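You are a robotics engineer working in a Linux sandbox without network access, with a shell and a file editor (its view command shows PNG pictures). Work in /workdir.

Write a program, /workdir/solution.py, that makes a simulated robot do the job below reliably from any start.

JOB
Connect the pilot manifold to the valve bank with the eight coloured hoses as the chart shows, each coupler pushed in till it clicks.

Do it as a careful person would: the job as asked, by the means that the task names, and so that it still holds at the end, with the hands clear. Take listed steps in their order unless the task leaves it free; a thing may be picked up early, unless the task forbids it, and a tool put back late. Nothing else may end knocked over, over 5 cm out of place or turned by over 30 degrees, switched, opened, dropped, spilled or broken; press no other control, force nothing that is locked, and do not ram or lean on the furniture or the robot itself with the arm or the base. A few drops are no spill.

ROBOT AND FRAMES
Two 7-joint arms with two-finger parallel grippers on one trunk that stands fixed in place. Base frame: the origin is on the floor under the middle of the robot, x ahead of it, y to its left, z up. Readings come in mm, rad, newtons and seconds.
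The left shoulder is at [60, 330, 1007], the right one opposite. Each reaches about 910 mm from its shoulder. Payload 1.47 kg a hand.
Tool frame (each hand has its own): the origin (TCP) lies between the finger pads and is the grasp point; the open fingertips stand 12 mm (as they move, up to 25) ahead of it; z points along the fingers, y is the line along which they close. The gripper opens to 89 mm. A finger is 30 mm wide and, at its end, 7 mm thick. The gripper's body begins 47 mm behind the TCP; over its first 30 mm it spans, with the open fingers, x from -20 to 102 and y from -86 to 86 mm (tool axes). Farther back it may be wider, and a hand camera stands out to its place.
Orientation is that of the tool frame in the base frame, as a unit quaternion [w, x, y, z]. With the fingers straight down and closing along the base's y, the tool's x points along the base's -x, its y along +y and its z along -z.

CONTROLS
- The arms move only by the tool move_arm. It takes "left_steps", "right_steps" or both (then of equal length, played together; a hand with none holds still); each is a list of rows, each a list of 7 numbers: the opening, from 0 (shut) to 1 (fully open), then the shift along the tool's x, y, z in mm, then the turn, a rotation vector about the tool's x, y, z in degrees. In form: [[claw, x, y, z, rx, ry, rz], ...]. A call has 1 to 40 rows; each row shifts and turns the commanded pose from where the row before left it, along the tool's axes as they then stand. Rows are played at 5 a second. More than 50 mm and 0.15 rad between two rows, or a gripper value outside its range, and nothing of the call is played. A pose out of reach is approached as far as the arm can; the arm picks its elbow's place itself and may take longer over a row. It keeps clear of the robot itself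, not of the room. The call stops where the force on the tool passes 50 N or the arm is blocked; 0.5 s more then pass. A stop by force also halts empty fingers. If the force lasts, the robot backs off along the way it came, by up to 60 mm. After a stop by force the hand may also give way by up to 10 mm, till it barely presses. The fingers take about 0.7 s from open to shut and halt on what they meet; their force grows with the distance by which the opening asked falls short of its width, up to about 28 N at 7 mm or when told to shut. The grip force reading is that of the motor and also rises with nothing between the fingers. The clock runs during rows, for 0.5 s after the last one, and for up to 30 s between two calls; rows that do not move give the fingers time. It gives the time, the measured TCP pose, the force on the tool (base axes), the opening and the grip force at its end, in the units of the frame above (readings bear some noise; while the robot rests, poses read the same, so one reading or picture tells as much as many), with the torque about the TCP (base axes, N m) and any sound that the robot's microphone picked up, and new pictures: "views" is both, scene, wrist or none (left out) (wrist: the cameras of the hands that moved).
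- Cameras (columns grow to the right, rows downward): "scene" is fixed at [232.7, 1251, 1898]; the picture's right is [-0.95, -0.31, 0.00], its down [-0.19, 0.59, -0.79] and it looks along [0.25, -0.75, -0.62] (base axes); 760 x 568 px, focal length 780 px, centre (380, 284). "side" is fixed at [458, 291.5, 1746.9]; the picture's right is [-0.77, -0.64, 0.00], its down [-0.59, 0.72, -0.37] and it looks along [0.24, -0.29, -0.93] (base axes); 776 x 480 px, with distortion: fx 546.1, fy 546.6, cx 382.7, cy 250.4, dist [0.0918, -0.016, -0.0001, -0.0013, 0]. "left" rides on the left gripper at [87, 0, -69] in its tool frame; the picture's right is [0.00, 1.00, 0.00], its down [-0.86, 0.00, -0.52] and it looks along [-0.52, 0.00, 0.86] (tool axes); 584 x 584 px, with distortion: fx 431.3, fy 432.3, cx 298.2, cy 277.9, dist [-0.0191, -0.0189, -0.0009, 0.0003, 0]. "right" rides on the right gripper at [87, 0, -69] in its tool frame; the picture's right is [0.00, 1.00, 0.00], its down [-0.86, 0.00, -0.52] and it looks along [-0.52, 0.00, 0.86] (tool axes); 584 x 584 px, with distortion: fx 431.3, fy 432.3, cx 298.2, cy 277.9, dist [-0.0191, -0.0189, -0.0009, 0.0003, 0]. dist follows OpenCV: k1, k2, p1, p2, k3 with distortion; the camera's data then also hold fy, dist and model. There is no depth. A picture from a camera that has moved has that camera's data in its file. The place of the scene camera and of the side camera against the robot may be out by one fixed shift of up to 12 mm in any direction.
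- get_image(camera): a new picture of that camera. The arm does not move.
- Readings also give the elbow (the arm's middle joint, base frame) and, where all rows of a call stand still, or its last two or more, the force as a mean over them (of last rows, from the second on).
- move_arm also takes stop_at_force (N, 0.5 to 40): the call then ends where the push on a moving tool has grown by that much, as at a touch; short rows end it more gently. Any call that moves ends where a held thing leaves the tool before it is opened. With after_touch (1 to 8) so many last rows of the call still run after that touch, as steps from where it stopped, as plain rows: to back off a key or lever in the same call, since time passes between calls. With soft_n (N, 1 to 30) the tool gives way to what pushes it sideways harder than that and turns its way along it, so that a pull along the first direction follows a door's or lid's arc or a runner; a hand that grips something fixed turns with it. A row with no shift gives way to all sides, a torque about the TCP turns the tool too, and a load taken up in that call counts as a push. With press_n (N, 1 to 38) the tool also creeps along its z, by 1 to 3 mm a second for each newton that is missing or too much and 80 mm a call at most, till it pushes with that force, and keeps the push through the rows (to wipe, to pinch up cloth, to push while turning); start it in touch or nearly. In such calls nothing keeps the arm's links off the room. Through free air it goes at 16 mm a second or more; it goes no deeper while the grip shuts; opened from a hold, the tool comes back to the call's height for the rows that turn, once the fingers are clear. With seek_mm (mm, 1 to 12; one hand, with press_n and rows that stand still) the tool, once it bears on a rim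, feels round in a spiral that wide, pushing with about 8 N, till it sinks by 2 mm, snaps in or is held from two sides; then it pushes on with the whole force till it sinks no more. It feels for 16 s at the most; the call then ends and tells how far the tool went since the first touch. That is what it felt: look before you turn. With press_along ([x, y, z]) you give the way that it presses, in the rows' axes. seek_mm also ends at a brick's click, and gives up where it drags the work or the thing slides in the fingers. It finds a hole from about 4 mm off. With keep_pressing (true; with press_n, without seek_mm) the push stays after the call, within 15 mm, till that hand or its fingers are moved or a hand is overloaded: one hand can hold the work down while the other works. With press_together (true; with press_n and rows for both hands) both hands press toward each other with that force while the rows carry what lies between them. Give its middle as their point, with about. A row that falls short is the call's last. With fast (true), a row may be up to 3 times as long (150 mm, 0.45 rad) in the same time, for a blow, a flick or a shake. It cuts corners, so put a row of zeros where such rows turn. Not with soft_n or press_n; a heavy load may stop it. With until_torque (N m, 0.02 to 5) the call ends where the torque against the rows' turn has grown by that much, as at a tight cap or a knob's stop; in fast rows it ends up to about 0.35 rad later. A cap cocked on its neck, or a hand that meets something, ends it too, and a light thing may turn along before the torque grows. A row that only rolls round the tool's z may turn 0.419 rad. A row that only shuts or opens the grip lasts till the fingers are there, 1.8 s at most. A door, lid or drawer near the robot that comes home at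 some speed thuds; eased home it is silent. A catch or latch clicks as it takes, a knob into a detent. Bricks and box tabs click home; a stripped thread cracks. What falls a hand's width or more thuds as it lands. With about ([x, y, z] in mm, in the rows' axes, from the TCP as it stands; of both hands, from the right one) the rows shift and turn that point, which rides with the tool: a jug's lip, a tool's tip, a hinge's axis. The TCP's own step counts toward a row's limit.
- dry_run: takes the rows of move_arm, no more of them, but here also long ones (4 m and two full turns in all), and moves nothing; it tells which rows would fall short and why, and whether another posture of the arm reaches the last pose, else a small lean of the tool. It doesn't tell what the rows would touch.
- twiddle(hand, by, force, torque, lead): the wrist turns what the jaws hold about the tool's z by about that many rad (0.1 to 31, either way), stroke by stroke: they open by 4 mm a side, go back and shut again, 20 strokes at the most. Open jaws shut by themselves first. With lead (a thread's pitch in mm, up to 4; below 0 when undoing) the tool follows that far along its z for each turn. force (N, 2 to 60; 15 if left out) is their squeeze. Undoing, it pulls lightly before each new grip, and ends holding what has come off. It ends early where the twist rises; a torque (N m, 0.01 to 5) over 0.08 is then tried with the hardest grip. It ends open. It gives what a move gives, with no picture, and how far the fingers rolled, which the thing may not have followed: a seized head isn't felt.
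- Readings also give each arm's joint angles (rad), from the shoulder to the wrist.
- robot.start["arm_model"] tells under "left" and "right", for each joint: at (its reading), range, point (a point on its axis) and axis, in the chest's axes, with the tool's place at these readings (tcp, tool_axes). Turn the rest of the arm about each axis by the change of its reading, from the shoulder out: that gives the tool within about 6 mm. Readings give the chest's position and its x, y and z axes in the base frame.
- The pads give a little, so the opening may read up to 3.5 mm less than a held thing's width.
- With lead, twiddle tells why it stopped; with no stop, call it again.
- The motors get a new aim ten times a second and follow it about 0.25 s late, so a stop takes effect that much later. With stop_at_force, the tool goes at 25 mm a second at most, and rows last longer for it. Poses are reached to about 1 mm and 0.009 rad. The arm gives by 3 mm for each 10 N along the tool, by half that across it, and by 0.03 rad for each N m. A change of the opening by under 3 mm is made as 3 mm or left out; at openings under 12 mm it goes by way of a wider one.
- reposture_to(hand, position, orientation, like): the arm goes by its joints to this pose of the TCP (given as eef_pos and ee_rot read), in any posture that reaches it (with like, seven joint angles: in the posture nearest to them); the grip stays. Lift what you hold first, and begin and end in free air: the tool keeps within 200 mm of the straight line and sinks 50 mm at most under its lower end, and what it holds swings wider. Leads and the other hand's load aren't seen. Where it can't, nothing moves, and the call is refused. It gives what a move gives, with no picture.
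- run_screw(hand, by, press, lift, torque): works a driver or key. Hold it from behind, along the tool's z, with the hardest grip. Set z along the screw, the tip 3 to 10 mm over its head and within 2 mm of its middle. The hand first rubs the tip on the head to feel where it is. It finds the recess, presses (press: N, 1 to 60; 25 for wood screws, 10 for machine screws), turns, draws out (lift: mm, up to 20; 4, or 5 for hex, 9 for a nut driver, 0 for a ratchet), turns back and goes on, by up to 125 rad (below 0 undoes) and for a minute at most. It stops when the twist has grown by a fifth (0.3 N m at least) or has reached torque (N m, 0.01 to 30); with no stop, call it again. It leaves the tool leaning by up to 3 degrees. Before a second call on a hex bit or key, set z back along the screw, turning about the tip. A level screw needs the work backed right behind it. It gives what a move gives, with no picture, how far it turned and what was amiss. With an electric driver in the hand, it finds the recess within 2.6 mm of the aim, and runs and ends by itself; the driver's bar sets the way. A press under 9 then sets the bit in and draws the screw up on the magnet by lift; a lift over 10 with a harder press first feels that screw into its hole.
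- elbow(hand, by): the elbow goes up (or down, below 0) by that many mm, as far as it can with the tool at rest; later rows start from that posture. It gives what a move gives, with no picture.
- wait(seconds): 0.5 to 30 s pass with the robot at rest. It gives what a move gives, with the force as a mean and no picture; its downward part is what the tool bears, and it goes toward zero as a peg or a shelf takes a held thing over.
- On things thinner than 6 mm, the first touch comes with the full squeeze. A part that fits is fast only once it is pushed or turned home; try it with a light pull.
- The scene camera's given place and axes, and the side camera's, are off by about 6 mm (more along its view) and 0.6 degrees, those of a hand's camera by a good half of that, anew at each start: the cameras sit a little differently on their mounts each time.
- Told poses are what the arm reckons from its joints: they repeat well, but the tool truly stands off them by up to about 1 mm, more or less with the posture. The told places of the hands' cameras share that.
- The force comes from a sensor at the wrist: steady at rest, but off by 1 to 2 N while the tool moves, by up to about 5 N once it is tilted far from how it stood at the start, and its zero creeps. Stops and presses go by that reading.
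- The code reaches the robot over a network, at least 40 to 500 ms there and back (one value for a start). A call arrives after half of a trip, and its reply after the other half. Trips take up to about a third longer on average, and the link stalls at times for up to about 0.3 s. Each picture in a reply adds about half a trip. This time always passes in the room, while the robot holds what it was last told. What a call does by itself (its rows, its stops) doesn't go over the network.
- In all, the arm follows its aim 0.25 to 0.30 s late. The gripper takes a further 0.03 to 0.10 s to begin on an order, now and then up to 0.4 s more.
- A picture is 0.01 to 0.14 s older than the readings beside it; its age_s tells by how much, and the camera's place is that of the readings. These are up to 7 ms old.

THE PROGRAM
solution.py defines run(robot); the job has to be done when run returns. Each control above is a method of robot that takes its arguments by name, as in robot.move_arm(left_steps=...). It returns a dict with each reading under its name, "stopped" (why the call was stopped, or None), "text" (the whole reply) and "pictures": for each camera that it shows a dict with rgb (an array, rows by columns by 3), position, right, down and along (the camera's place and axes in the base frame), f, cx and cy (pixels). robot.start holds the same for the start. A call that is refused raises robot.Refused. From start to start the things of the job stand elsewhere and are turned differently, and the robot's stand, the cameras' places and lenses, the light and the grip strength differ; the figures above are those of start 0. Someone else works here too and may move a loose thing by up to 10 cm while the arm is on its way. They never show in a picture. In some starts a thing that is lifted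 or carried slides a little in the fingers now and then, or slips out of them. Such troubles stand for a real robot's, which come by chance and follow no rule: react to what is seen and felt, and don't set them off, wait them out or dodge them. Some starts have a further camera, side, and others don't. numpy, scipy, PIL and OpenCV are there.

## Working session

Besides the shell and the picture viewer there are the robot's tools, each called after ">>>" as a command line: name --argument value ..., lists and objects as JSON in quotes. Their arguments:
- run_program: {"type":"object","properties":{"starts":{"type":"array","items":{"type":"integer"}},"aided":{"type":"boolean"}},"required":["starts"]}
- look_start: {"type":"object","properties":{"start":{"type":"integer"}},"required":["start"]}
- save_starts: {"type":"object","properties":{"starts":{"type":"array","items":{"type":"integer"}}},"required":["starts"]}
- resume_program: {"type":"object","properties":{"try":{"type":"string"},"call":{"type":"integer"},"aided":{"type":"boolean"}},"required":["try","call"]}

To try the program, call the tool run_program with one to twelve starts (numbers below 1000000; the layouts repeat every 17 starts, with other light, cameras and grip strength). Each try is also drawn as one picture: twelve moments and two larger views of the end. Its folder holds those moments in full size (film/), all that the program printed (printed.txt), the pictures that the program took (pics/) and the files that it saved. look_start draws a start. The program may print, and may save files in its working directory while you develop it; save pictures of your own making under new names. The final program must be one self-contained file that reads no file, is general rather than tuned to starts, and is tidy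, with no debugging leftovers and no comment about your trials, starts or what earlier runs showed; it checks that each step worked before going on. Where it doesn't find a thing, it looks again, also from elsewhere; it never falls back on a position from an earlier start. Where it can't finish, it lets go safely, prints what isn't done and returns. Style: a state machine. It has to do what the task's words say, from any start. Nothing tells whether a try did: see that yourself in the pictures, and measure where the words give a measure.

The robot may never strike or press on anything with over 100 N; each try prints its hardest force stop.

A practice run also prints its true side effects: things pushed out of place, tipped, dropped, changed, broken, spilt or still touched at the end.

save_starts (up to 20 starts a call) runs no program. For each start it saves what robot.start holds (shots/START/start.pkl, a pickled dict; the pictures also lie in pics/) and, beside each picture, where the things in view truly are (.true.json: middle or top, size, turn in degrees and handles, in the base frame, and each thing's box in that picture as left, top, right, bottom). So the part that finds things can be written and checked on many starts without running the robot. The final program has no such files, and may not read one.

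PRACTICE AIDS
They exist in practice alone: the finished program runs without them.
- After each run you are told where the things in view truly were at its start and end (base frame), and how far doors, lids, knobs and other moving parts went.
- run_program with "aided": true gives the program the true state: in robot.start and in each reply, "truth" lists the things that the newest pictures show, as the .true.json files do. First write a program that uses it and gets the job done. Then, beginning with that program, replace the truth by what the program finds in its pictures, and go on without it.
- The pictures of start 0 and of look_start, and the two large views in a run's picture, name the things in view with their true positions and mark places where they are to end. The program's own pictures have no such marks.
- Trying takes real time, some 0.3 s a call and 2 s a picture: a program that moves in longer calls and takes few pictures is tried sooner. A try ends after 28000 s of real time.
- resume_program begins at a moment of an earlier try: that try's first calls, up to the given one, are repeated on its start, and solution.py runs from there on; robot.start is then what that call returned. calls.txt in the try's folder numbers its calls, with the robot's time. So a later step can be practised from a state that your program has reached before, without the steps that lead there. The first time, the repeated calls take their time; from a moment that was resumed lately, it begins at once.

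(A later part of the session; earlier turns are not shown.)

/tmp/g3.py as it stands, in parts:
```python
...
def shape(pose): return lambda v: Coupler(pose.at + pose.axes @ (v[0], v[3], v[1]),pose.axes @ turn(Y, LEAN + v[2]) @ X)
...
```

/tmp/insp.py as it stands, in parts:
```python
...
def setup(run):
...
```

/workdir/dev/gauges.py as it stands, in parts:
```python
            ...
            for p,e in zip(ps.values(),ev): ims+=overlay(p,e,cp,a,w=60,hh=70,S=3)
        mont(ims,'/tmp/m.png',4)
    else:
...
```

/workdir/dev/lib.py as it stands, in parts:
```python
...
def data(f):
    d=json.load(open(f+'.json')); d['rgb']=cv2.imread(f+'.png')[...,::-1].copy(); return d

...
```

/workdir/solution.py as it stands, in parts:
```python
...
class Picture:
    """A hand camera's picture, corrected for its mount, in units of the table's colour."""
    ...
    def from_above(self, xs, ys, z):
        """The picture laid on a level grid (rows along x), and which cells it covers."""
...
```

>>> run_program --starts '[51012,51013,51014,51015,51016,51017,51018,51019,51020,51021,51022,51023]'

```text
start 51012: the program ran to its end; ended at 895 s after 390 calls; force stops 0; side effects: none; picture: runs/022_start51012/film.png
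truly, at the start (base frame, mm): red pilot hose middle [781.0, 54.0, 745.0]; red coupler middle [755.0, 301.0, 747.0], turned 2.0 degrees; red coupler middle [797.0, -193.0, 747.0], turned 0.0 degrees; blue pilot hose middle [610.0, -62.0, 743.0]; blue coupler middle [598.0, 187.0, 747.0], turned 3.0 degrees; blue coupler middle [622.0, -310.0, 747.0], turned 3.0 degrees; yellow pilot hose middle [843.0, 111.0, 743.0]; yellow coupler middle [818.0, 358.0, 747.0], turned 6.0 degrees; yellow coupler middle [866.0, -137.0, 747.0], turned 6.0 degrees; green pilot hose middle [545.0, -63.0, 743.0]; green coupler middle [542.0, 185.0, 747.0], turned 1.0 degrees; green coupler middle [549.0, -312.0, 747.0], turned 1.0 degrees; orange pilot hose middle [628.0, 52.0, 743.0]; orange coupler middle [632.0, 300.0, 747.0], turned -1.0 degrees; orange coupler middle [624.0, -197.0, 747.0], turned -1.0 degrees; white pilot hose middle [828.0, 21.0, 743.0]
truly, at the end (base frame, mm): red pilot hose middle [737.0, 65.0, 927.0]; red coupler middle [724.0, 171.0, 803.0], turned 11.0 degrees; red coupler middle [727.0, -33.0, 803.0], turned -164.0 degrees; blue pilot hose middle [704.0, 25.0, 929.0]; blue coupler middle [724.0, 125.0, 803.0], turned 37.0 degrees; blue coupler middle [677.0, -79.0, 803.0], turned -143.0 degrees; yellow pilot hose middle [733.0, -27.0, 929.0]; yellow coupler middle [724.0, 79.0, 803.0], turned 12.0 degrees; yellow coupler middle [727.0, -125.0, 803.0], turned -166.0 degrees; green pilot hose middle [717.0, -68.0, 927.0]; green coupler middle [724.0, 33.0, 803.0], turned 34.0 degrees; green coupler middle [677.0, -171.0, 803.0], turned -140.0 degrees; orange pilot hose middle [684.0, 71.0, 929.0]; orange coupler middle [680.0, 171.0, 803.0], turned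 13.0 degrees; orange coupler middle [677.0, -33.0, 803.0], turned -160.0 degrees; white pilot hose middle [680.0, -3.0, 922.0]
All eight hoses are connected.

start 51013: the program ran to its end; ended at 1004 s after 406 calls; force stops 0; side effects: none; picture: runs/022_start51013/film.png
truly, at the start (base frame, mm): red pilot hose middle [780.0, 71.0, 745.0]; red coupler middle [723.0, 311.0, 747.0], turned 20.0 degrees; red coupler middle [793.0, -176.0, 747.0], turned -4.0 degrees; blue pilot hose middle [613.0, -76.0, 743.0]; blue coupler middle [603.0, 173.0, 747.0], turned 0.0 degrees; blue coupler middle [630.0, -323.0, 747.0], turned 5.0 degrees; yellow pilot hose middle [861.0, 87.0, 743.0]; yellow coupler middle [864.0, 335.0, 747.0], turned -1.0 degrees; yellow coupler middle [859.0, -162.0, 747.0], turned -1.0 degrees; green pilot hose middle [548.0, -53.0, 743.0]; green coupler middle [545.0, 195.0, 747.0], turned 1.0 degrees; green coupler middle [551.0, -302.0, 747.0], turned 1.0 degrees; orange pilot hose middle [637.0, 13.0, 743.0]; orange coupler middle [644.0, 261.0, 747.0], turned -2.0 degrees; orange coupler middle [632.0, -236.0, 747.0], turned 1.0 degrees; white pilot hose middle [828.0, -26.0, 743.0]
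truly, at the end (base frame, mm): red pilot hose middle [735.0, 67.0, 927.0]; red coupler middle [724.0, 171.0, 803.0], turned 12.0 degrees; red coupler middle [727.0, -33.0, 803.0], turned -154.0 degrees; blue pilot hose middle [704.0, 25.0, 929.0]; blue coupler middle [724.0, 125.0, 803.0], turned 37.0 degrees; blue coupler middle [677.0, -79.0, 803.0], turned -141.0 degrees; yellow pilot hose middle [733.0, -27.0, 929.0]; yellow coupler middle [724.0, 79.0, 803.0], turned 13.0 degrees; yellow coupler middle [727.0, -125.0, 803.0], turned -169.0 degrees; green pilot hose middle [716.0, -68.0, 927.0]; green coupler middle [724.0, 33.0, 803.0], turned 33.0 degrees; green coupler middle [677.0, -171.0, 803.0], turned -137.0 degrees; orange pilot hose middle [684.0, 71.0, 928.0]; orange coupler middle [680.0, 171.0, 803.0], turned 13.0 degrees; orange coupler middle [677.0, -33.0, 803.0], turned -164.0 degrees; white pilot hose middle [680.0, -1.0, 922.0]
All eight hoses are connected.

start 51014: the program ran to its end; ended at 943 s after 448 calls; force stops 0; side effects: none; picture: runs/022_start51014/film.png
truly, at the start (base frame, mm): red pilot hose middle [788.0, 91.0, 743.0]; red coupler middle [781.0, 339.0, 747.0], turned 2.0 degrees; red coupler middle [793.0, -158.0, 747.0], turned 1.0 degrees; blue pilot hose middle [610.0, -90.0, 743.0]; blue coupler middle [606.0, 158.0, 747.0], turned 1.0 degrees; blue coupler middle [617.0, -339.0, 747.0], turned 1.0 degrees; yellow pilot hose middle [882.0, -78.0, 743.0]; yellow coupler middle [896.0, 170.0, 747.0], turned -3.0 degrees; yellow coupler middle [868.0, -326.0, 747.0], turned -3.0 degrees; green pilot hose middle [543.0, -45.0, 743.0]; green coupler middle [537.0, 203.0, 747.0], turned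 1.0 degrees; green coupler middle [549.0, -294.0, 747.0], turned 1.0 degrees; orange pilot hose middle [624.0, 10.0, 743.0]; orange coupler middle [616.0, 258.0, 747.0], turned 2.0 degrees; orange coupler middle [629.0, -239.0, 747.0], turned 1.0 degrees; white pilot hose middle [824.0, -54.0, 743.0]
truly, at the end (base frame, mm): red pilot hose middle [736.0, 67.0, 927.0]; red coupler middle [724.0, 171.0, 803.0], turned 15.0 degrees; red coupler middle [727.0, -33.0, 803.0], turned -165.0 degrees; blue pilot hose middle [705.0, 25.0, 929.0]; blue coupler middle [724.0, 125.0, 803.0], turned 32.0 degrees; blue coupler middle [677.0, -79.0, 803.0], turned -140.0 degrees; yellow pilot hose middle [732.0, -24.0, 929.0]; yellow coupler middle [724.0, 79.0, 803.0], turned 37.0 degrees; yellow coupler middle [727.0, -125.0, 803.0], turned -134.0 degrees; green pilot hose middle [717.0, -68.0, 927.0]; green coupler middle [724.0, 33.0, 803.0], turned 11.0 degrees; green coupler middle [677.0, -171.0, 803.0], turned -116.0 degrees; orange pilot hose middle [684.0, 71.0, 928.0]; orange coupler middle [680.0, 171.0, 803.0], turned 45.0 degrees; orange coupler middle [677.0, -33.0, 803.0], turned 179.0 degrees; white pilot hose middle [681.0, -1.0, 922.0]
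purple, bring: stopped in row 12 (right hand): the held thing left the tool; the commanded pose is now the measured one
teal, lift: stopped in row 7 (right hand): the held thing left the tool; the commanded pose is now the measured one
All eight hoses are connected.

start 51015: the program ran to its end; ended at 979 s after 418 calls; force stops 0; side effects: none; picture: runs/022_start51015/film.png
truly, at the start (base frame, mm): red pilot hose middle [775.0, 58.0, 746.0]; red coupler middle [770.0, 306.0, 747.0], turned 4.0 degrees; red coupler middle [794.0, -189.0, 747.0], turned -167.0 degrees; blue pilot hose middle [618.0, -49.0, 745.0]; blue coupler middle [595.0, 196.0, 747.0], turned 4.0 degrees; blue coupler middle [625.0, -295.0, 747.0], turned 6.0 degrees; yellow pilot hose middle [865.0, 68.0, 743.0]; yellow coupler middle [870.0, 317.0, 747.0], turned -1.0 degrees; yellow coupler middle [861.0, -180.0, 747.0], turned -1.0 degrees; green pilot hose middle [545.0, -49.0, 743.0]; green coupler middle [533.0, 200.0, 747.0], turned 3.0 degrees; green coupler middle [557.0, -297.0, 747.0], turned 3.0 degrees; orange pilot hose middle [635.0, 59.0, 745.0]; orange coupler middle [611.0, 304.0, 747.0], turned 8.0 degrees; orange coupler middle [626.0, -188.0, 747.0], turned -5.0 degrees; white pilot hose middle [827.0, -48.0, 743.0]
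truly, at the end (base frame, mm): red pilot hose middle [743.0, 66.0, 925.0]; red coupler middle [724.0, 171.0, 803.0], turned 70.0 degrees; red coupler middle [727.0, -33.0, 803.0], turned 138.0 degrees; blue pilot hose middle [714.0, 25.0, 928.0]; blue coupler middle [724.0, 125.0, 803.0], turned 40.0 degrees; blue coupler middle [677.0, -79.0, 803.0], turned -147.0 degrees; yellow pilot hose middle [737.0, -24.0, 928.0]; yellow coupler middle [724.0, 79.0, 803.0], turned 40.0 degrees; yellow coupler middle [727.0, -125.0, 803.0], turned -138.0 degrees; green pilot hose middle [722.0, -74.0, 923.0]; green coupler middle [724.0, 33.0, 803.0], turned 34.0 degrees; green coupler middle [677.0, -171.0, 803.0], turned -145.0 degrees; orange pilot hose middle [688.0, 71.0, 928.0]; orange coupler middle [680.0, 171.0, 803.0], turned 11.0 degrees; orange coupler middle [677.0, -33.0, 803.0], turned -158.0 degrees; white pilot hose middle [683.0, -1.0, 922.0]
All eight hoses are connected.

start 51016: the program ran to its end; ended at 928 s after 409 calls; force stops 0; side effects: none; picture: runs/022_start51016/film.png
truly, at the start (base frame, mm): red pilot hose middle [797.0, 76.0, 743.0]; red coupler middle [788.0, 325.0, 747.0], turned 2.0 degrees; red coupler middle [805.0, -172.0, 747.0], turned 2.0 degrees; blue pilot hose middle [602.0, -24.0, 743.0]; blue coupler middle [600.0, 225.0, 747.0], turned 0.0 degrees; blue coupler middle [604.0, -272.0, 747.0], turned 0.0 degrees; yellow pilot hose middle [879.0, 54.0, 743.0]; yellow coupler middle [889.0, 302.0, 747.0], turned -2.0 degrees; yellow coupler middle [870.0, -195.0, 747.0], turned -2.0 degrees; green pilot hose middle [541.0, -47.0, 743.0]; green coupler middle [535.0, 202.0, 747.0], turned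 2.0 degrees; green coupler middle [548.0, -295.0, 747.0], turned 2.0 degrees; orange pilot hose middle [619.0, 65.0, 743.0]; orange coupler middle [613.0, 313.0, 747.0], turned 2.0 degrees; orange coupler middle [626.0, -184.0, 747.0], turned 2.0 degrees; white pilot hose middle [818.0, -76.0, 743.0]
truly, at the end (base frame, mm): red pilot hose middle [736.0, 67.0, 927.0]; red coupler middle [724.0, 171.0, 803.0], turned 13.0 degrees; red coupler middle [727.0, -33.0, 803.0], turned -154.0 degrees; blue pilot hose middle [704.0, 25.0, 929.0]; blue coupler middle [724.0, 125.0, 803.0], turned 40.0 degrees; blue coupler middle [677.0, -79.0, 803.0], turned -145.0 degrees; yellow pilot hose middle [732.0, -24.0, 929.0]; yellow coupler middle [724.0, 79.0, 803.0], turned 40.0 degrees; yellow coupler middle [727.0, -125.0, 803.0], turned -135.0 degrees; green pilot hose middle [717.0, -68.0, 927.0]; green coupler middle [724.0, 33.0, 803.0], turned 36.0 degrees; green coupler middle [677.0, -171.0, 803.0], turned -143.0 degrees; orange pilot hose middle [684.0, 71.0, 929.0]; orange coupler middle [680.0, 171.0, 803.0], turned 13.0 degrees; orange coupler middle [677.0, -33.0, 803.0], turned -162.0 degrees; white pilot hose middle [680.0, -1.0, 922.0]
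All eight hoses are connected.

start 51017: the program ran to its end; ended at 972 s after 448 calls; force stops 0; side effects: none; picture: runs/022_start51017/film.png
truly, at the start (base frame, mm): red pilot hose middle [794.0, 72.0, 743.0]; red coupler middle [801.0, 319.0, 747.0], turned -9.0 degrees; red coupler middle [796.0, -175.0, 747.0], turned -4.0 degrees; blue pilot hose middle [611.0, -121.0, 743.0]; blue coupler middle [601.0, 127.0, 747.0], turned 2.0 degrees; blue coupler middle [622.0, -369.0, 747.0], turned 2.0 degrees; yellow pilot hose middle [862.0, 36.0, 743.0]; yellow coupler middle [871.0, 284.0, 747.0], turned -2.0 degrees; yellow coupler middle [854.0, -212.0, 747.0], turned -2.0 degrees; green pilot hose middle [539.0, -106.0, 743.0]; green coupler middle [539.0, 142.0, 747.0], turned 0.0 degrees; green coupler middle [538.0, -355.0, 747.0], turned 0.0 degrees; orange pilot hose middle [630.0, 45.0, 743.0]; orange coupler middle [630.0, 293.0, 747.0], turned 0.0 degrees; orange coupler middle [630.0, -203.0, 747.0], turned 0.0 degrees; white pilot hose middle [769.0, -42.0, 745.0]
truly, at the end (base frame, mm): red pilot hose middle [735.0, 66.0, 927.0]; red coupler middle [724.0, 171.0, 803.0], turned 14.0 degrees; red coupler middle [727.0, -33.0, 803.0], turned -168.0 degrees; blue pilot hose middle [705.0, 26.0, 928.0]; blue coupler middle [724.0, 125.0, 803.0], turned 40.0 degrees; blue coupler middle [677.0, -79.0, 803.0], turned -147.0 degrees; yellow pilot hose middle [731.0, -27.0, 929.0]; yellow coupler middle [724.0, 79.0, 803.0], turned 12.0 degrees; yellow coupler middle [727.0, -125.0, 803.0], turned -164.0 degrees; green pilot hose middle [713.0, -74.0, 927.0]; green coupler middle [724.0, 33.0, 803.0], turned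 29.0 degrees; green coupler middle [677.0, -171.0, 803.0], turned -139.0 degrees; orange pilot hose middle [683.0, 71.0, 929.0]; orange coupler middle [680.0, 171.0, 803.0], turned 12.0 degrees; orange coupler middle [677.0, -33.0, 803.0], turned -168.0 degrees; white pilot hose middle [683.0, -3.0, 923.0]
white, catch: this hose is wound round the one in hand
All eight hoses are connected.

start 51018: the program ran to its end; ended at 936 s after 437 calls; force stops 0; side effects: none; picture: runs/022_start51018/film.png
truly, at the start (base frame, mm): red pilot hose middle [782.0, 29.0, 745.0]; red coupler middle [767.0, 276.0, 747.0], turned 5.0 degrees; red coupler middle [799.0, -219.0, 747.0], turned 4.0 degrees; blue pilot hose middle [613.0, -30.0, 743.0]; blue coupler middle [601.0, 218.0, 747.0], turned 3.0 degrees; blue coupler middle [625.0, -279.0, 747.0], turned 3.0 degrees; yellow pilot hose middle [884.0, -14.0, 743.0]; yellow coupler middle [871.0, 234.0, 747.0], turned 3.0 degrees; yellow coupler middle [897.0, -262.0, 747.0], turned 3.0 degrees; green pilot hose middle [541.0, -71.0, 743.0]; green coupler middle [536.0, 177.0, 747.0], turned 2.0 degrees; green coupler middle [549.0, -320.0, 747.0], turned 1.0 degrees; orange pilot hose middle [633.0, 48.0, 743.0]; orange coupler middle [636.0, 296.0, 747.0], turned -1.0 degrees; orange coupler middle [631.0, -201.0, 747.0], turned -1.0 degrees; white pilot hose middle [836.0, -48.0, 743.0]
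truly, at the end (base frame, mm): red pilot hose middle [742.0, 67.0, 926.0]; red coupler middle [724.0, 171.0, 803.0], turned 12.0 degrees; red coupler middle [727.0, -33.0, 803.0], turned -153.0 degrees; blue pilot hose middle [710.0, 25.0, 928.0]; blue coupler middle [724.0, 125.0, 803.0], turned 36.0 degrees; blue coupler middle [677.0, -79.0, 803.0], turned -138.0 degrees; yellow pilot hose middle [740.0, -27.0, 928.0]; yellow coupler middle [724.0, 79.0, 803.0], turned 13.0 degrees; yellow coupler middle [727.0, -125.0, 803.0], turned -168.0 degrees; green pilot hose middle [724.0, -72.0, 925.0]; green coupler middle [724.0, 33.0, 803.0], turned 30.0 degrees; green coupler middle [677.0, -171.0, 803.0], turned -135.0 degrees; orange pilot hose middle [687.0, 71.0, 928.0]; orange coupler middle [680.0, 171.0, 803.0], turned 12.0 degrees; orange coupler middle [677.0, -33.0, 803.0], turned -161.0 degrees; white pilot hose middle [682.0, -2.0, 922.0]
All eight hoses are connected.

start 51019: the program ran to its end; ended at 874 s after 407 calls; force stops 0; side effects: none; picture: runs/022_start51019/film.png
truly, at the start (base frame, mm): red pilot hose middle [792.0, 56.0, 743.0]; red coupler middle [790.0, 305.0, 747.0], turned 0.0 degrees; red coupler middle [794.0, -192.0, 747.0], turned 0.0 degrees; blue pilot hose middle [600.0, -26.0, 743.0]; blue coupler middle [601.0, 223.0, 747.0], turned 0.0 degrees; blue coupler middle [599.0, -274.0, 747.0], turned 0.0 degrees; yellow pilot hose middle [899.0, -67.0, 743.0]; yellow coupler middle [877.0, 181.0, 747.0], turned 5.0 degrees; yellow coupler middle [922.0, -314.0, 747.0], turned 5.0 degrees; green pilot hose middle [559.0, -94.0, 745.0]; green coupler middle [633.0, 139.0, 752.0], turned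 -30.0 degrees; green coupler middle [542.0, -340.0, 747.0], turned 0.0 degrees; orange pilot hose middle [630.0, 45.0, 743.0]; orange coupler middle [630.0, 294.0, 747.0], turned 0.0 degrees; orange coupler middle [630.0, -203.0, 747.0], turned 0.0 degrees; white pilot hose middle [836.0, -74.0, 743.0]
truly, at the end (base frame, mm): red pilot hose middle [736.0, 66.0, 927.0]; red coupler middle [724.0, 171.0, 803.0], turned 12.0 degrees; red coupler middle [727.0, -33.0, 803.0], turned -161.0 degrees; blue pilot hose middle [704.0, 25.0, 929.0]; blue coupler middle [724.0, 125.0, 803.0], turned 37.0 degrees; blue coupler middle [677.0, -79.0, 803.0], turned -142.0 degrees; yellow pilot hose middle [733.0, -27.0, 929.0]; yellow coupler middle [724.0, 79.0, 803.0], turned 12.0 degrees; yellow coupler middle [727.0, -125.0, 803.0], turned -164.0 degrees; green pilot hose middle [717.0, -68.0, 926.0]; green coupler middle [724.0, 33.0, 803.0], turned 38.0 degrees; green coupler middle [677.0, -171.0, 803.0], turned -147.0 degrees; orange pilot hose middle [684.0, 71.0, 929.0]; orange coupler middle [680.0, 171.0, 803.0], turned 10.0 degrees; orange coupler middle [677.0, -33.0, 803.0], turned -153.0 degrees; white pilot hose middle [680.0, -3.0, 922.0]
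All eight hoses are connected.

start 51020: the program ran to its end; ended at 925 s after 416 calls; force stops 0; side effects: none; picture: runs/022_start51020/film.png
truly, at the start (base frame, mm): red pilot hose middle [801.0, 41.0, 743.0]; red coupler middle [799.0, 290.0, 747.0], turned 0.0 degrees; red coupler middle [804.0, -207.0, 747.0], turned 0.0 degrees; blue pilot hose middle [609.0, -98.0, 743.0]; blue coupler middle [595.0, 150.0, 747.0], turned 3.0 degrees; blue coupler middle [624.0, -346.0, 747.0], turned 3.0 degrees; yellow pilot hose middle [852.0, 35.0, 743.0]; yellow coupler middle [840.0, 283.0, 747.0], turned 3.0 degrees; yellow coupler middle [865.0, -213.0, 747.0], turned 3.0 degrees; green pilot hose middle [543.0, -41.0, 743.0]; green coupler middle [535.0, 207.0, 747.0], turned 2.0 degrees; green coupler middle [552.0, -289.0, 747.0], turned 2.0 degrees; orange pilot hose middle [637.0, 72.0, 743.0]; orange coupler middle [646.0, 320.0, 747.0], turned -2.0 degrees; orange coupler middle [628.0, -176.0, 747.0], turned -2.0 degrees; white pilot hose middle [832.0, -53.0, 743.0]
truly, at the end (base frame, mm): red pilot hose middle [736.0, 66.0, 927.0]; red coupler middle [724.0, 171.0, 803.0], turned 15.0 degrees; red coupler middle [727.0, -33.0, 803.0], turned -166.0 degrees; blue pilot hose middle [704.0, 25.0, 929.0]; blue coupler middle [724.0, 125.0, 803.0], turned 34.0 degrees; blue coupler middle [677.0, -79.0, 803.0], turned -137.0 degrees; yellow pilot hose middle [733.0, -27.0, 929.0]; yellow coupler middle [724.0, 79.0, 803.0], turned 12.0 degrees; yellow coupler middle [727.0, -125.0, 803.0], turned -169.0 degrees; green pilot hose middle [717.0, -68.0, 927.0]; green coupler middle [724.0, 33.0, 803.0], turned 33.0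 degrees; green coupler middle [677.0, -171.0, 803.0], turned -137.0 degrees; orange pilot hose middle [684.0, 71.0, 928.0]; orange coupler middle [680.0, 171.0, 803.0], turned 13.0 degrees; orange coupler middle [677.0, -33.0, 803.0], turned -167.0 degrees; white pilot hose middle [680.0, -3.0, 922.0]
All eight hoses are connected.

start 51021: the program ran to its end; ended at 932 s after 416 calls; force stops 0; side effects: none; picture: runs/022_start51021/film.png
truly, at the start (base frame, mm): red pilot hose middle [801.0, 39.0, 743.0]; red coupler middle [795.0, 287.0, 747.0], turned 1.0 degrees; red coupler middle [806.0, -210.0, 747.0], turned 1.0 degrees; blue pilot hose middle [597.0, -68.0, 743.0]; blue coupler middle [598.0, 181.0, 747.0], turned 0.0 degrees; blue coupler middle [596.0, -316.0, 747.0], turned 0.0 degrees; yellow pilot hose middle [864.0, 66.0, 743.0]; yellow coupler middle [873.0, 314.0, 747.0], turned -2.0 degrees; yellow coupler middle [855.0, -182.0, 747.0], turned -2.0 degrees; green pilot hose middle [553.0, -167.0, 743.0]; green coupler middle [540.0, 82.0, 747.0], turned 3.0 degrees; green coupler middle [569.0, -415.0, 747.0], turned 4.0 degrees; orange pilot hose middle [639.0, 56.0, 743.0]; orange coupler middle [655.0, 304.0, 747.0], turned -4.0 degrees; orange coupler middle [623.0, -192.0, 747.0], turned -4.0 degrees; white pilot hose middle [821.0, -45.0, 743.0]
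truly, at the end (base frame, mm): red pilot hose middle [737.0, 67.0, 927.0]; red coupler middle [724.0, 171.0, 803.0], turned 13.0 degrees; red coupler middle [727.0, -33.0, 803.0], turned -154.0 degrees; blue pilot hose middle [705.0, 25.0, 929.0]; blue coupler middle [724.0, 125.0, 803.0], turned 34.0 degrees; blue coupler middle [677.0, -79.0, 803.0], turned -137.0 degrees; yellow pilot hose middle [733.0, -24.0, 929.0]; yellow coupler middle [724.0, 79.0, 803.0], turned 38.0 degrees; yellow coupler middle [727.0, -125.0, 803.0], turned -134.0 degrees; green pilot hose middle [718.0, -69.0, 926.0]; green coupler middle [724.0, 33.0, 803.0], turned 36.0 degrees; green coupler middle [677.0, -171.0, 803.0], turned -145.0 degrees; orange pilot hose middle [684.0, 71.0, 928.0]; orange coupler middle [680.0, 171.0, 803.0], turned 14.0 degrees; orange coupler middle [677.0, -33.0, 803.0], turned -163.0 degrees; white pilot hose middle [680.0, -3.0, 922.0]
All eight hoses are connected.

start 51022: the program ran to its end; ended at 1017 s after 429 calls; force stops 0; side effects: none; picture: runs/022_start51022/film.png
truly, at the start (base frame, mm): red pilot hose middle [779.0, 84.0, 743.0]; red coupler middle [757.0, 330.0, 747.0], turned -1.0 degrees; red coupler middle [801.0, -161.0, 747.0], turned -1.0 degrees; blue pilot hose middle [619.0, -121.0, 743.0]; blue coupler middle [636.0, 127.0, 747.0], turned -7.0 degrees; blue coupler middle [621.0, -370.0, 747.0], turned 3.0 degrees; yellow pilot hose middle [852.0, 56.0, 744.0]; yellow coupler middle [866.0, 304.0, 747.0], turned -2.0 degrees; yellow coupler middle [836.0, -190.0, 747.0], turned 3.0 degrees; green pilot hose middle [588.0, -33.0, 743.0]; green coupler middle [605.0, 214.0, 747.0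], turned -11.0 degrees; green coupler middle [576.0, -282.0, 747.0], turned -4.0 degrees; orange pilot hose middle [642.0, 101.0, 743.0]; orange coupler middle [660.0, 349.0, 747.0], turned -4.0 degrees; orange coupler middle [624.0, -147.0, 747.0], turned -3.0 degrees; white pilot hose middle [852.0, -60.0, 744.0]
truly, at the end (base frame, mm): red pilot hose middle [737.0, 66.0, 927.0]; red coupler middle [724.0, 171.0, 803.0], turned 10.0 degrees; red coupler middle [727.0, -33.0, 803.0], turned -152.0 degrees; blue pilot hose middle [702.0, 26.0, 929.0]; blue coupler middle [724.0, 125.0, 803.0], turned 40.0 degrees; blue coupler middle [677.0, -79.0, 803.0], turned -148.0 degrees; yellow pilot hose middle [733.0, -27.0, 929.0]; yellow coupler middle [724.0, 79.0, 803.0], turned 12.0 degrees; yellow coupler middle [727.0, -125.0, 803.0], turned -157.0 degrees; green pilot hose middle [717.0, -70.0, 927.0]; green coupler middle [724.0, 33.0, 803.0], turned 12.0 degrees; green coupler middle [677.0, -171.0, 803.0], turned -119.0 degrees; orange pilot hose middle [683.0, 71.0, 929.0]; orange coupler middle [680.0, 171.0, 803.0], turned -5.0 degrees; orange coupler middle [677.0, -33.0, 803.0], turned -153.0 degrees; white pilot hose middle [669.0, -2.0, 918.0]
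All eight hoses are connected.

start 51023: the program ran to its end; ended at 873 s after 416 calls; force stops 0; side effects: none; picture: runs/022_start51023/film.png
truly, at the start (base frame, mm): red pilot hose middle [807.0, 99.0, 743.0]; red coupler middle [807.0, 347.0, 747.0], turned 0.0 degrees; red coupler middle [808.0, -150.0, 747.0], turned 0.0 degrees; blue pilot hose middle [631.0, -81.0, 745.0]; blue coupler middle [592.0, 164.0, 747.0], turned 4.0 degrees; blue coupler middle [671.0, -326.0, 747.0], turned 6.0 degrees; yellow pilot hose middle [871.0, 70.0, 743.0]; yellow coupler middle [848.0, 317.0, 747.0], turned 2.0 degrees; yellow coupler middle [913.0, -175.0, 747.0], turned 12.0 degrees; green pilot hose middle [551.0, -45.0, 745.0]; green coupler middle [547.0, 201.0, 747.0], turned -3.0 degrees; green coupler middle [568.0, -292.0, 747.0], turned 1.0 degrees; orange pilot hose middle [628.0, 69.0, 743.0]; orange coupler middle [631.0, 317.0, 747.0], turned -1.0 degrees; orange coupler middle [626.0, -180.0, 747.0], turned 0.0 degrees; white pilot hose middle [850.0, -138.0, 743.0]
truly, at the end (base frame, mm): red pilot hose middle [736.0, 67.0, 927.0]; red coupler middle [724.0, 171.0, 803.0], turned 15.0 degrees; red coupler middle [727.0, -33.0, 803.0], turned -158.0 degrees; blue pilot hose middle [704.0, 23.0, 929.0]; blue coupler middle [724.0, 125.0, 803.0], turned 10.0 degrees; blue coupler middle [677.0, -79.0, 803.0], turned -169.0 degrees; yellow pilot hose middle [733.0, -26.0, 929.0]; yellow coupler middle [724.0, 79.0, 803.0], turned 15.0 degrees; yellow coupler middle [727.0, -125.0, 803.0], turned -163.0 degrees; green pilot hose middle [716.0, -69.0, 927.0]; green coupler middle [724.0, 33.0, 803.0], turned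 39.0 degrees; green coupler middle [677.0, -171.0, 803.0], turned -146.0 degrees; orange pilot hose middle [684.0, 71.0, 929.0]; orange coupler middle [680.0, 171.0, 803.0], turned 11.0 degrees; orange coupler middle [677.0, -33.0, 803.0], turned -152.0 degrees; white pilot hose middle [680.0, -1.0, 922.0]
All eight hoses are connected.
```

```bash
cd /workdir; cat > /tmp/ends.py <<'E'
import sys; sys.path.insert(0,'/tmp')
from insp import *
tiles=[]; charts=[]
for run in sorted(glob.glob('/workdir/runs/022*')):
    P,block,mounts,grey=setup(run); parts=[]
    for h,ys in (('left',np.arange(215,0,-0.7)),('right',np.arange(0,-215,-0.7))):
        pic=Picture(data(P[h][-1]),mounts[h],1)
        im,_=pic.from_above(np.arange(760,645,-0.7),ys,803); parts.append(im)
    t=np.ascontiguousarray(np.hstack(parts).clip(0,255).astype(np.uint8)[...,::-1]); cv2.putText(t,run[-5:],(2,14),0,0.5,(255,255,255),1); tiles.append(t)
    im=cv2.imread(sorted(glob.glob(run+'/film/00*'))[0]); h,w=im.shape[:2]
    charts.append(cv2.resize(im[int(h*.15):int(h*.68),:int(w*.42)],(420,390),interpolation=cv2.INTER_CUBIC))
cv2.imwrite('/tmp/m.png',np.vstack([np.hstack(tiles[i:i+2]) for i in range(0,12,2)]))
cv2.imwrite('/tmp/c.png',np.vstack([np.hstack(charts[i:i+4]) for i in range(0,12,4)]))
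E
python3 /tmp/ends.py; cmp solution.py runs/022_start51023/solution.py && echo same
```

```text
same
```

View /tmp/m.png

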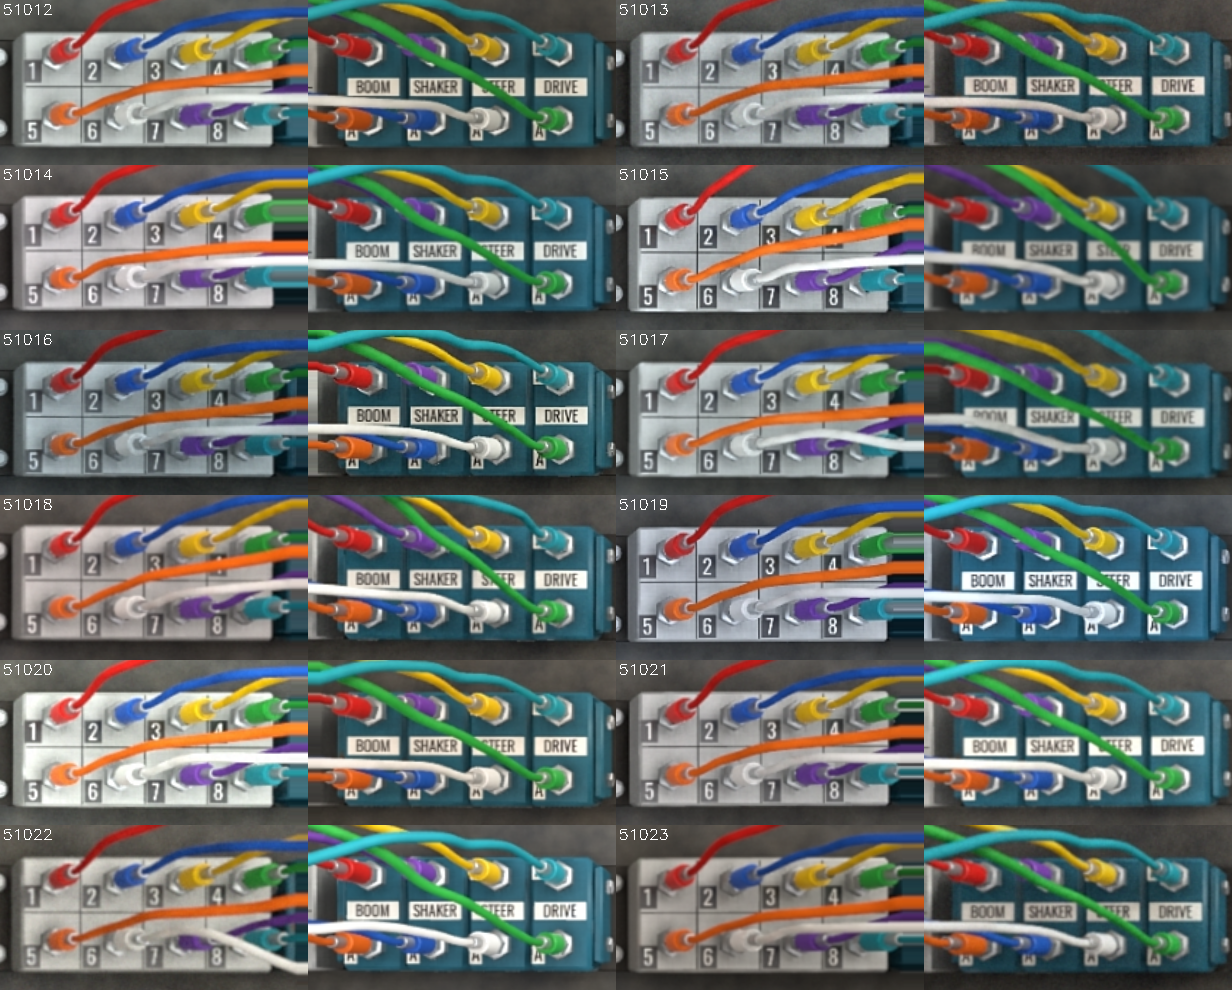

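View /tmp/c.png

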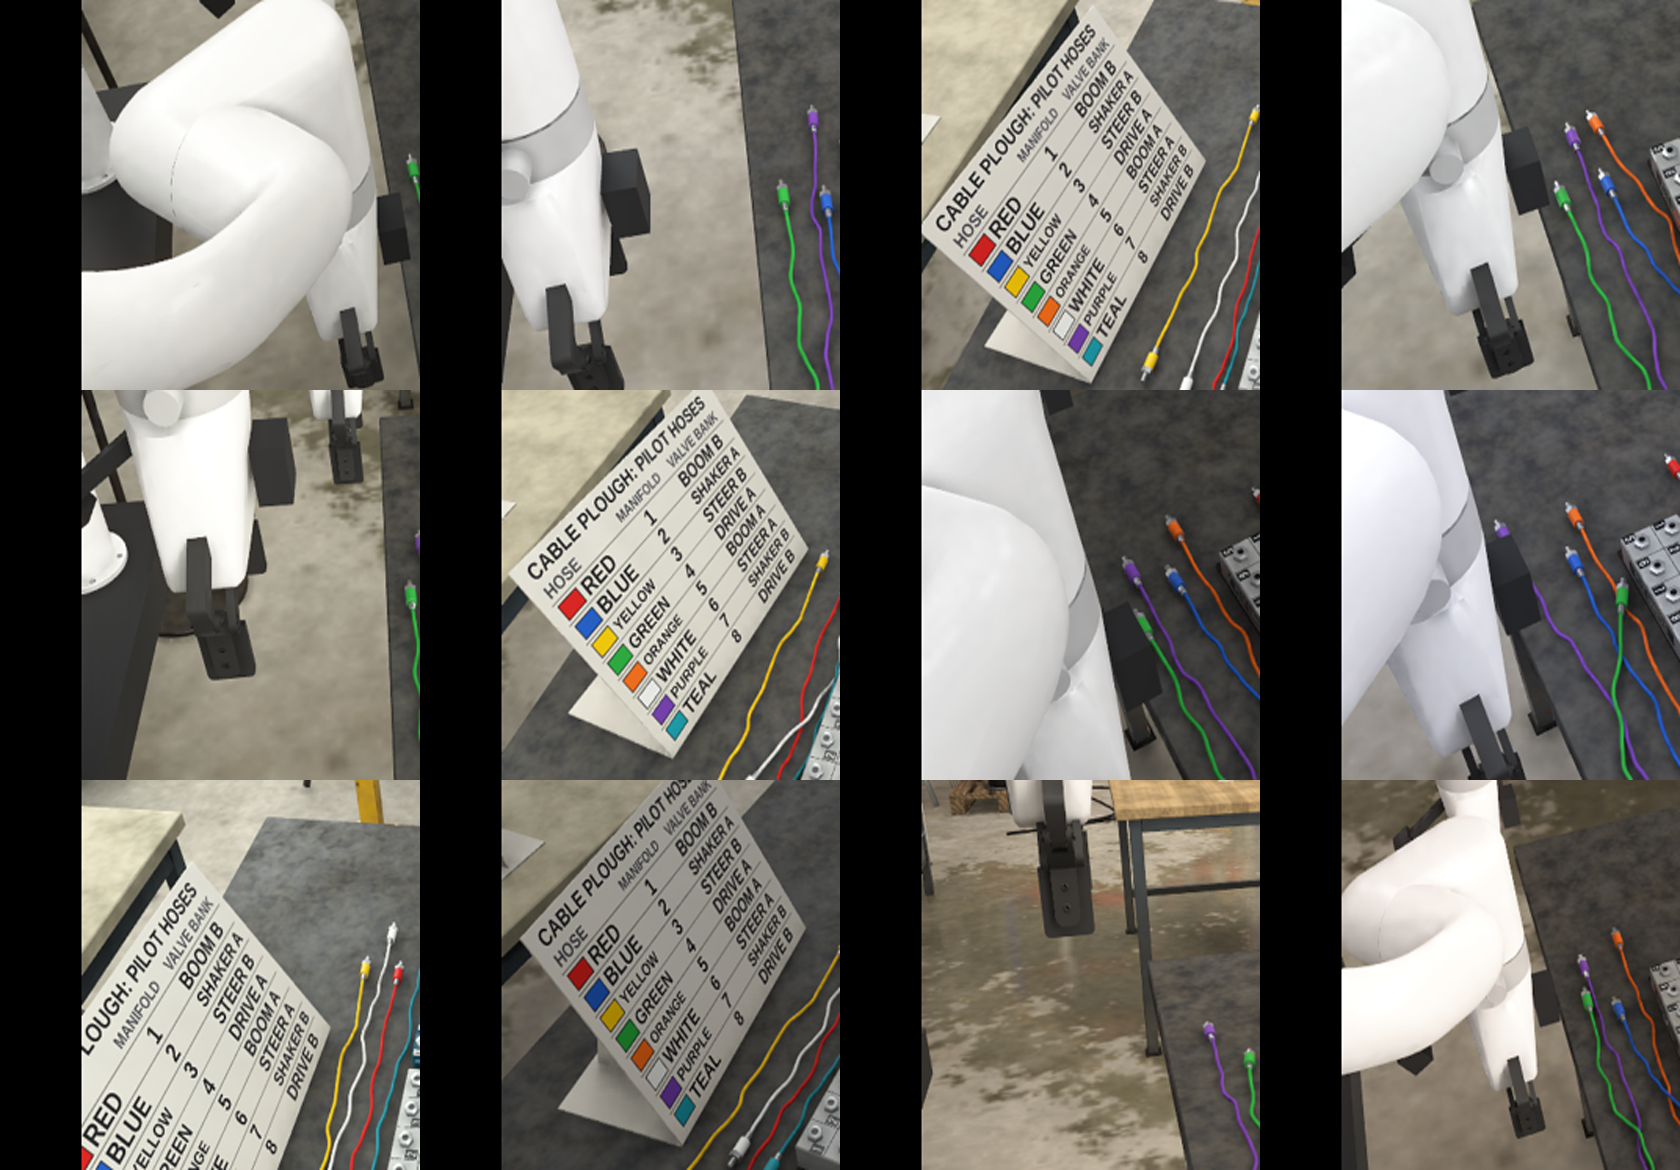

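```bash
cd /workdir; python3 - <<'E'
import glob, os, cv2, numpy as np
tiles=[]
for run in sorted(glob.glob('/workdir/runs/022*')):
    parts=[]
    for h in ('left','right'):
        f=[p for p in sorted(glob.glob(run+f'/pics/*_{h}.png')) if not os.path.basename(p).startswith('000')][3]
        parts.append(cv2.resize(cv2.imread(f)[:260],(330,147),interpolation=cv2.INTER_AREA))
    t=np.hstack(parts); cv2.putText(t,run[-5:],(2,14),0,0.5,(0,255,255),1); tiles.append(t)
cv2.imwrite('/tmp/c.png',np.vstack([np.hstack(tiles[i:i+2]) for i in range(0,12,2)]))
E
```

```text
(no output)
```

View /tmp/c.png

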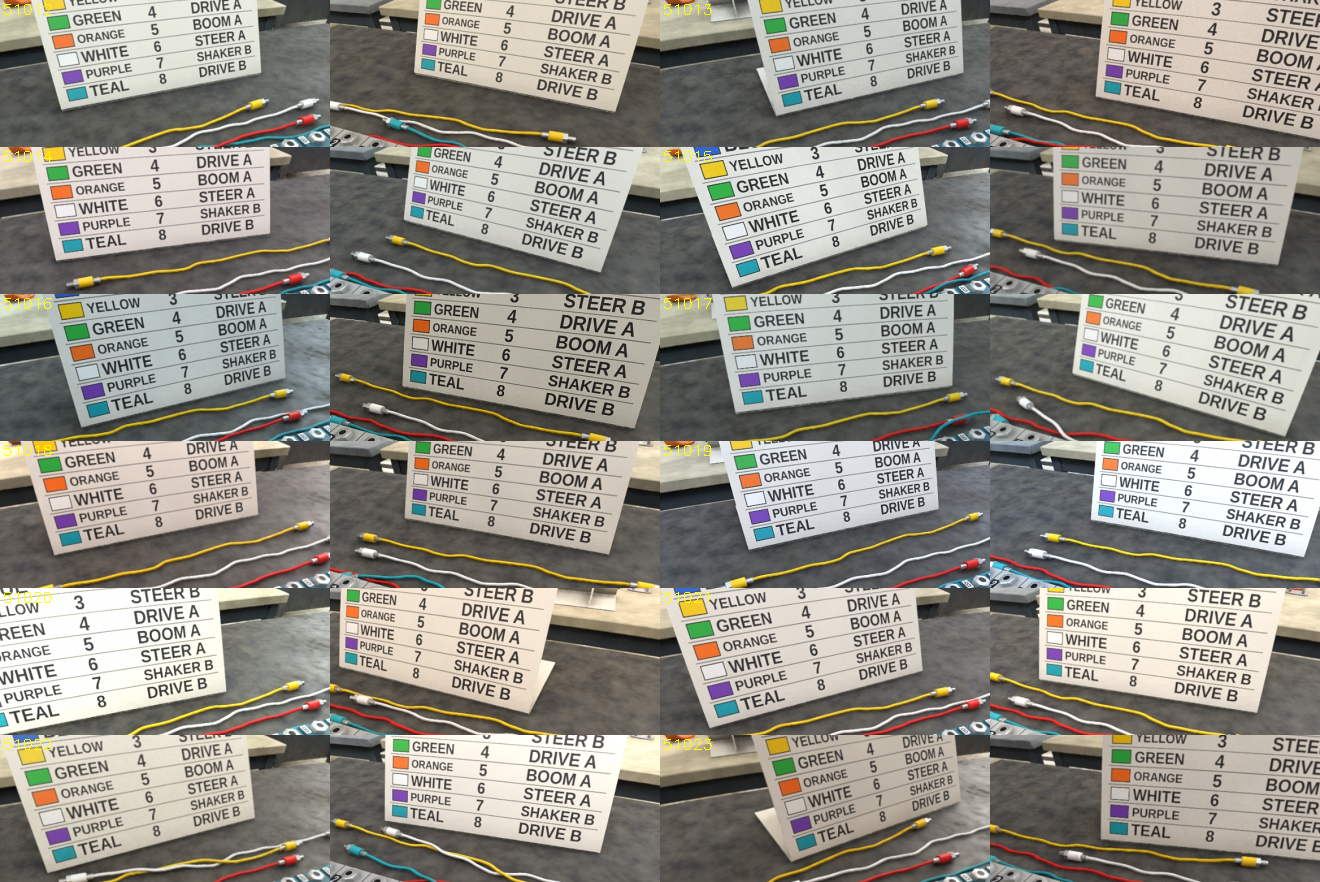

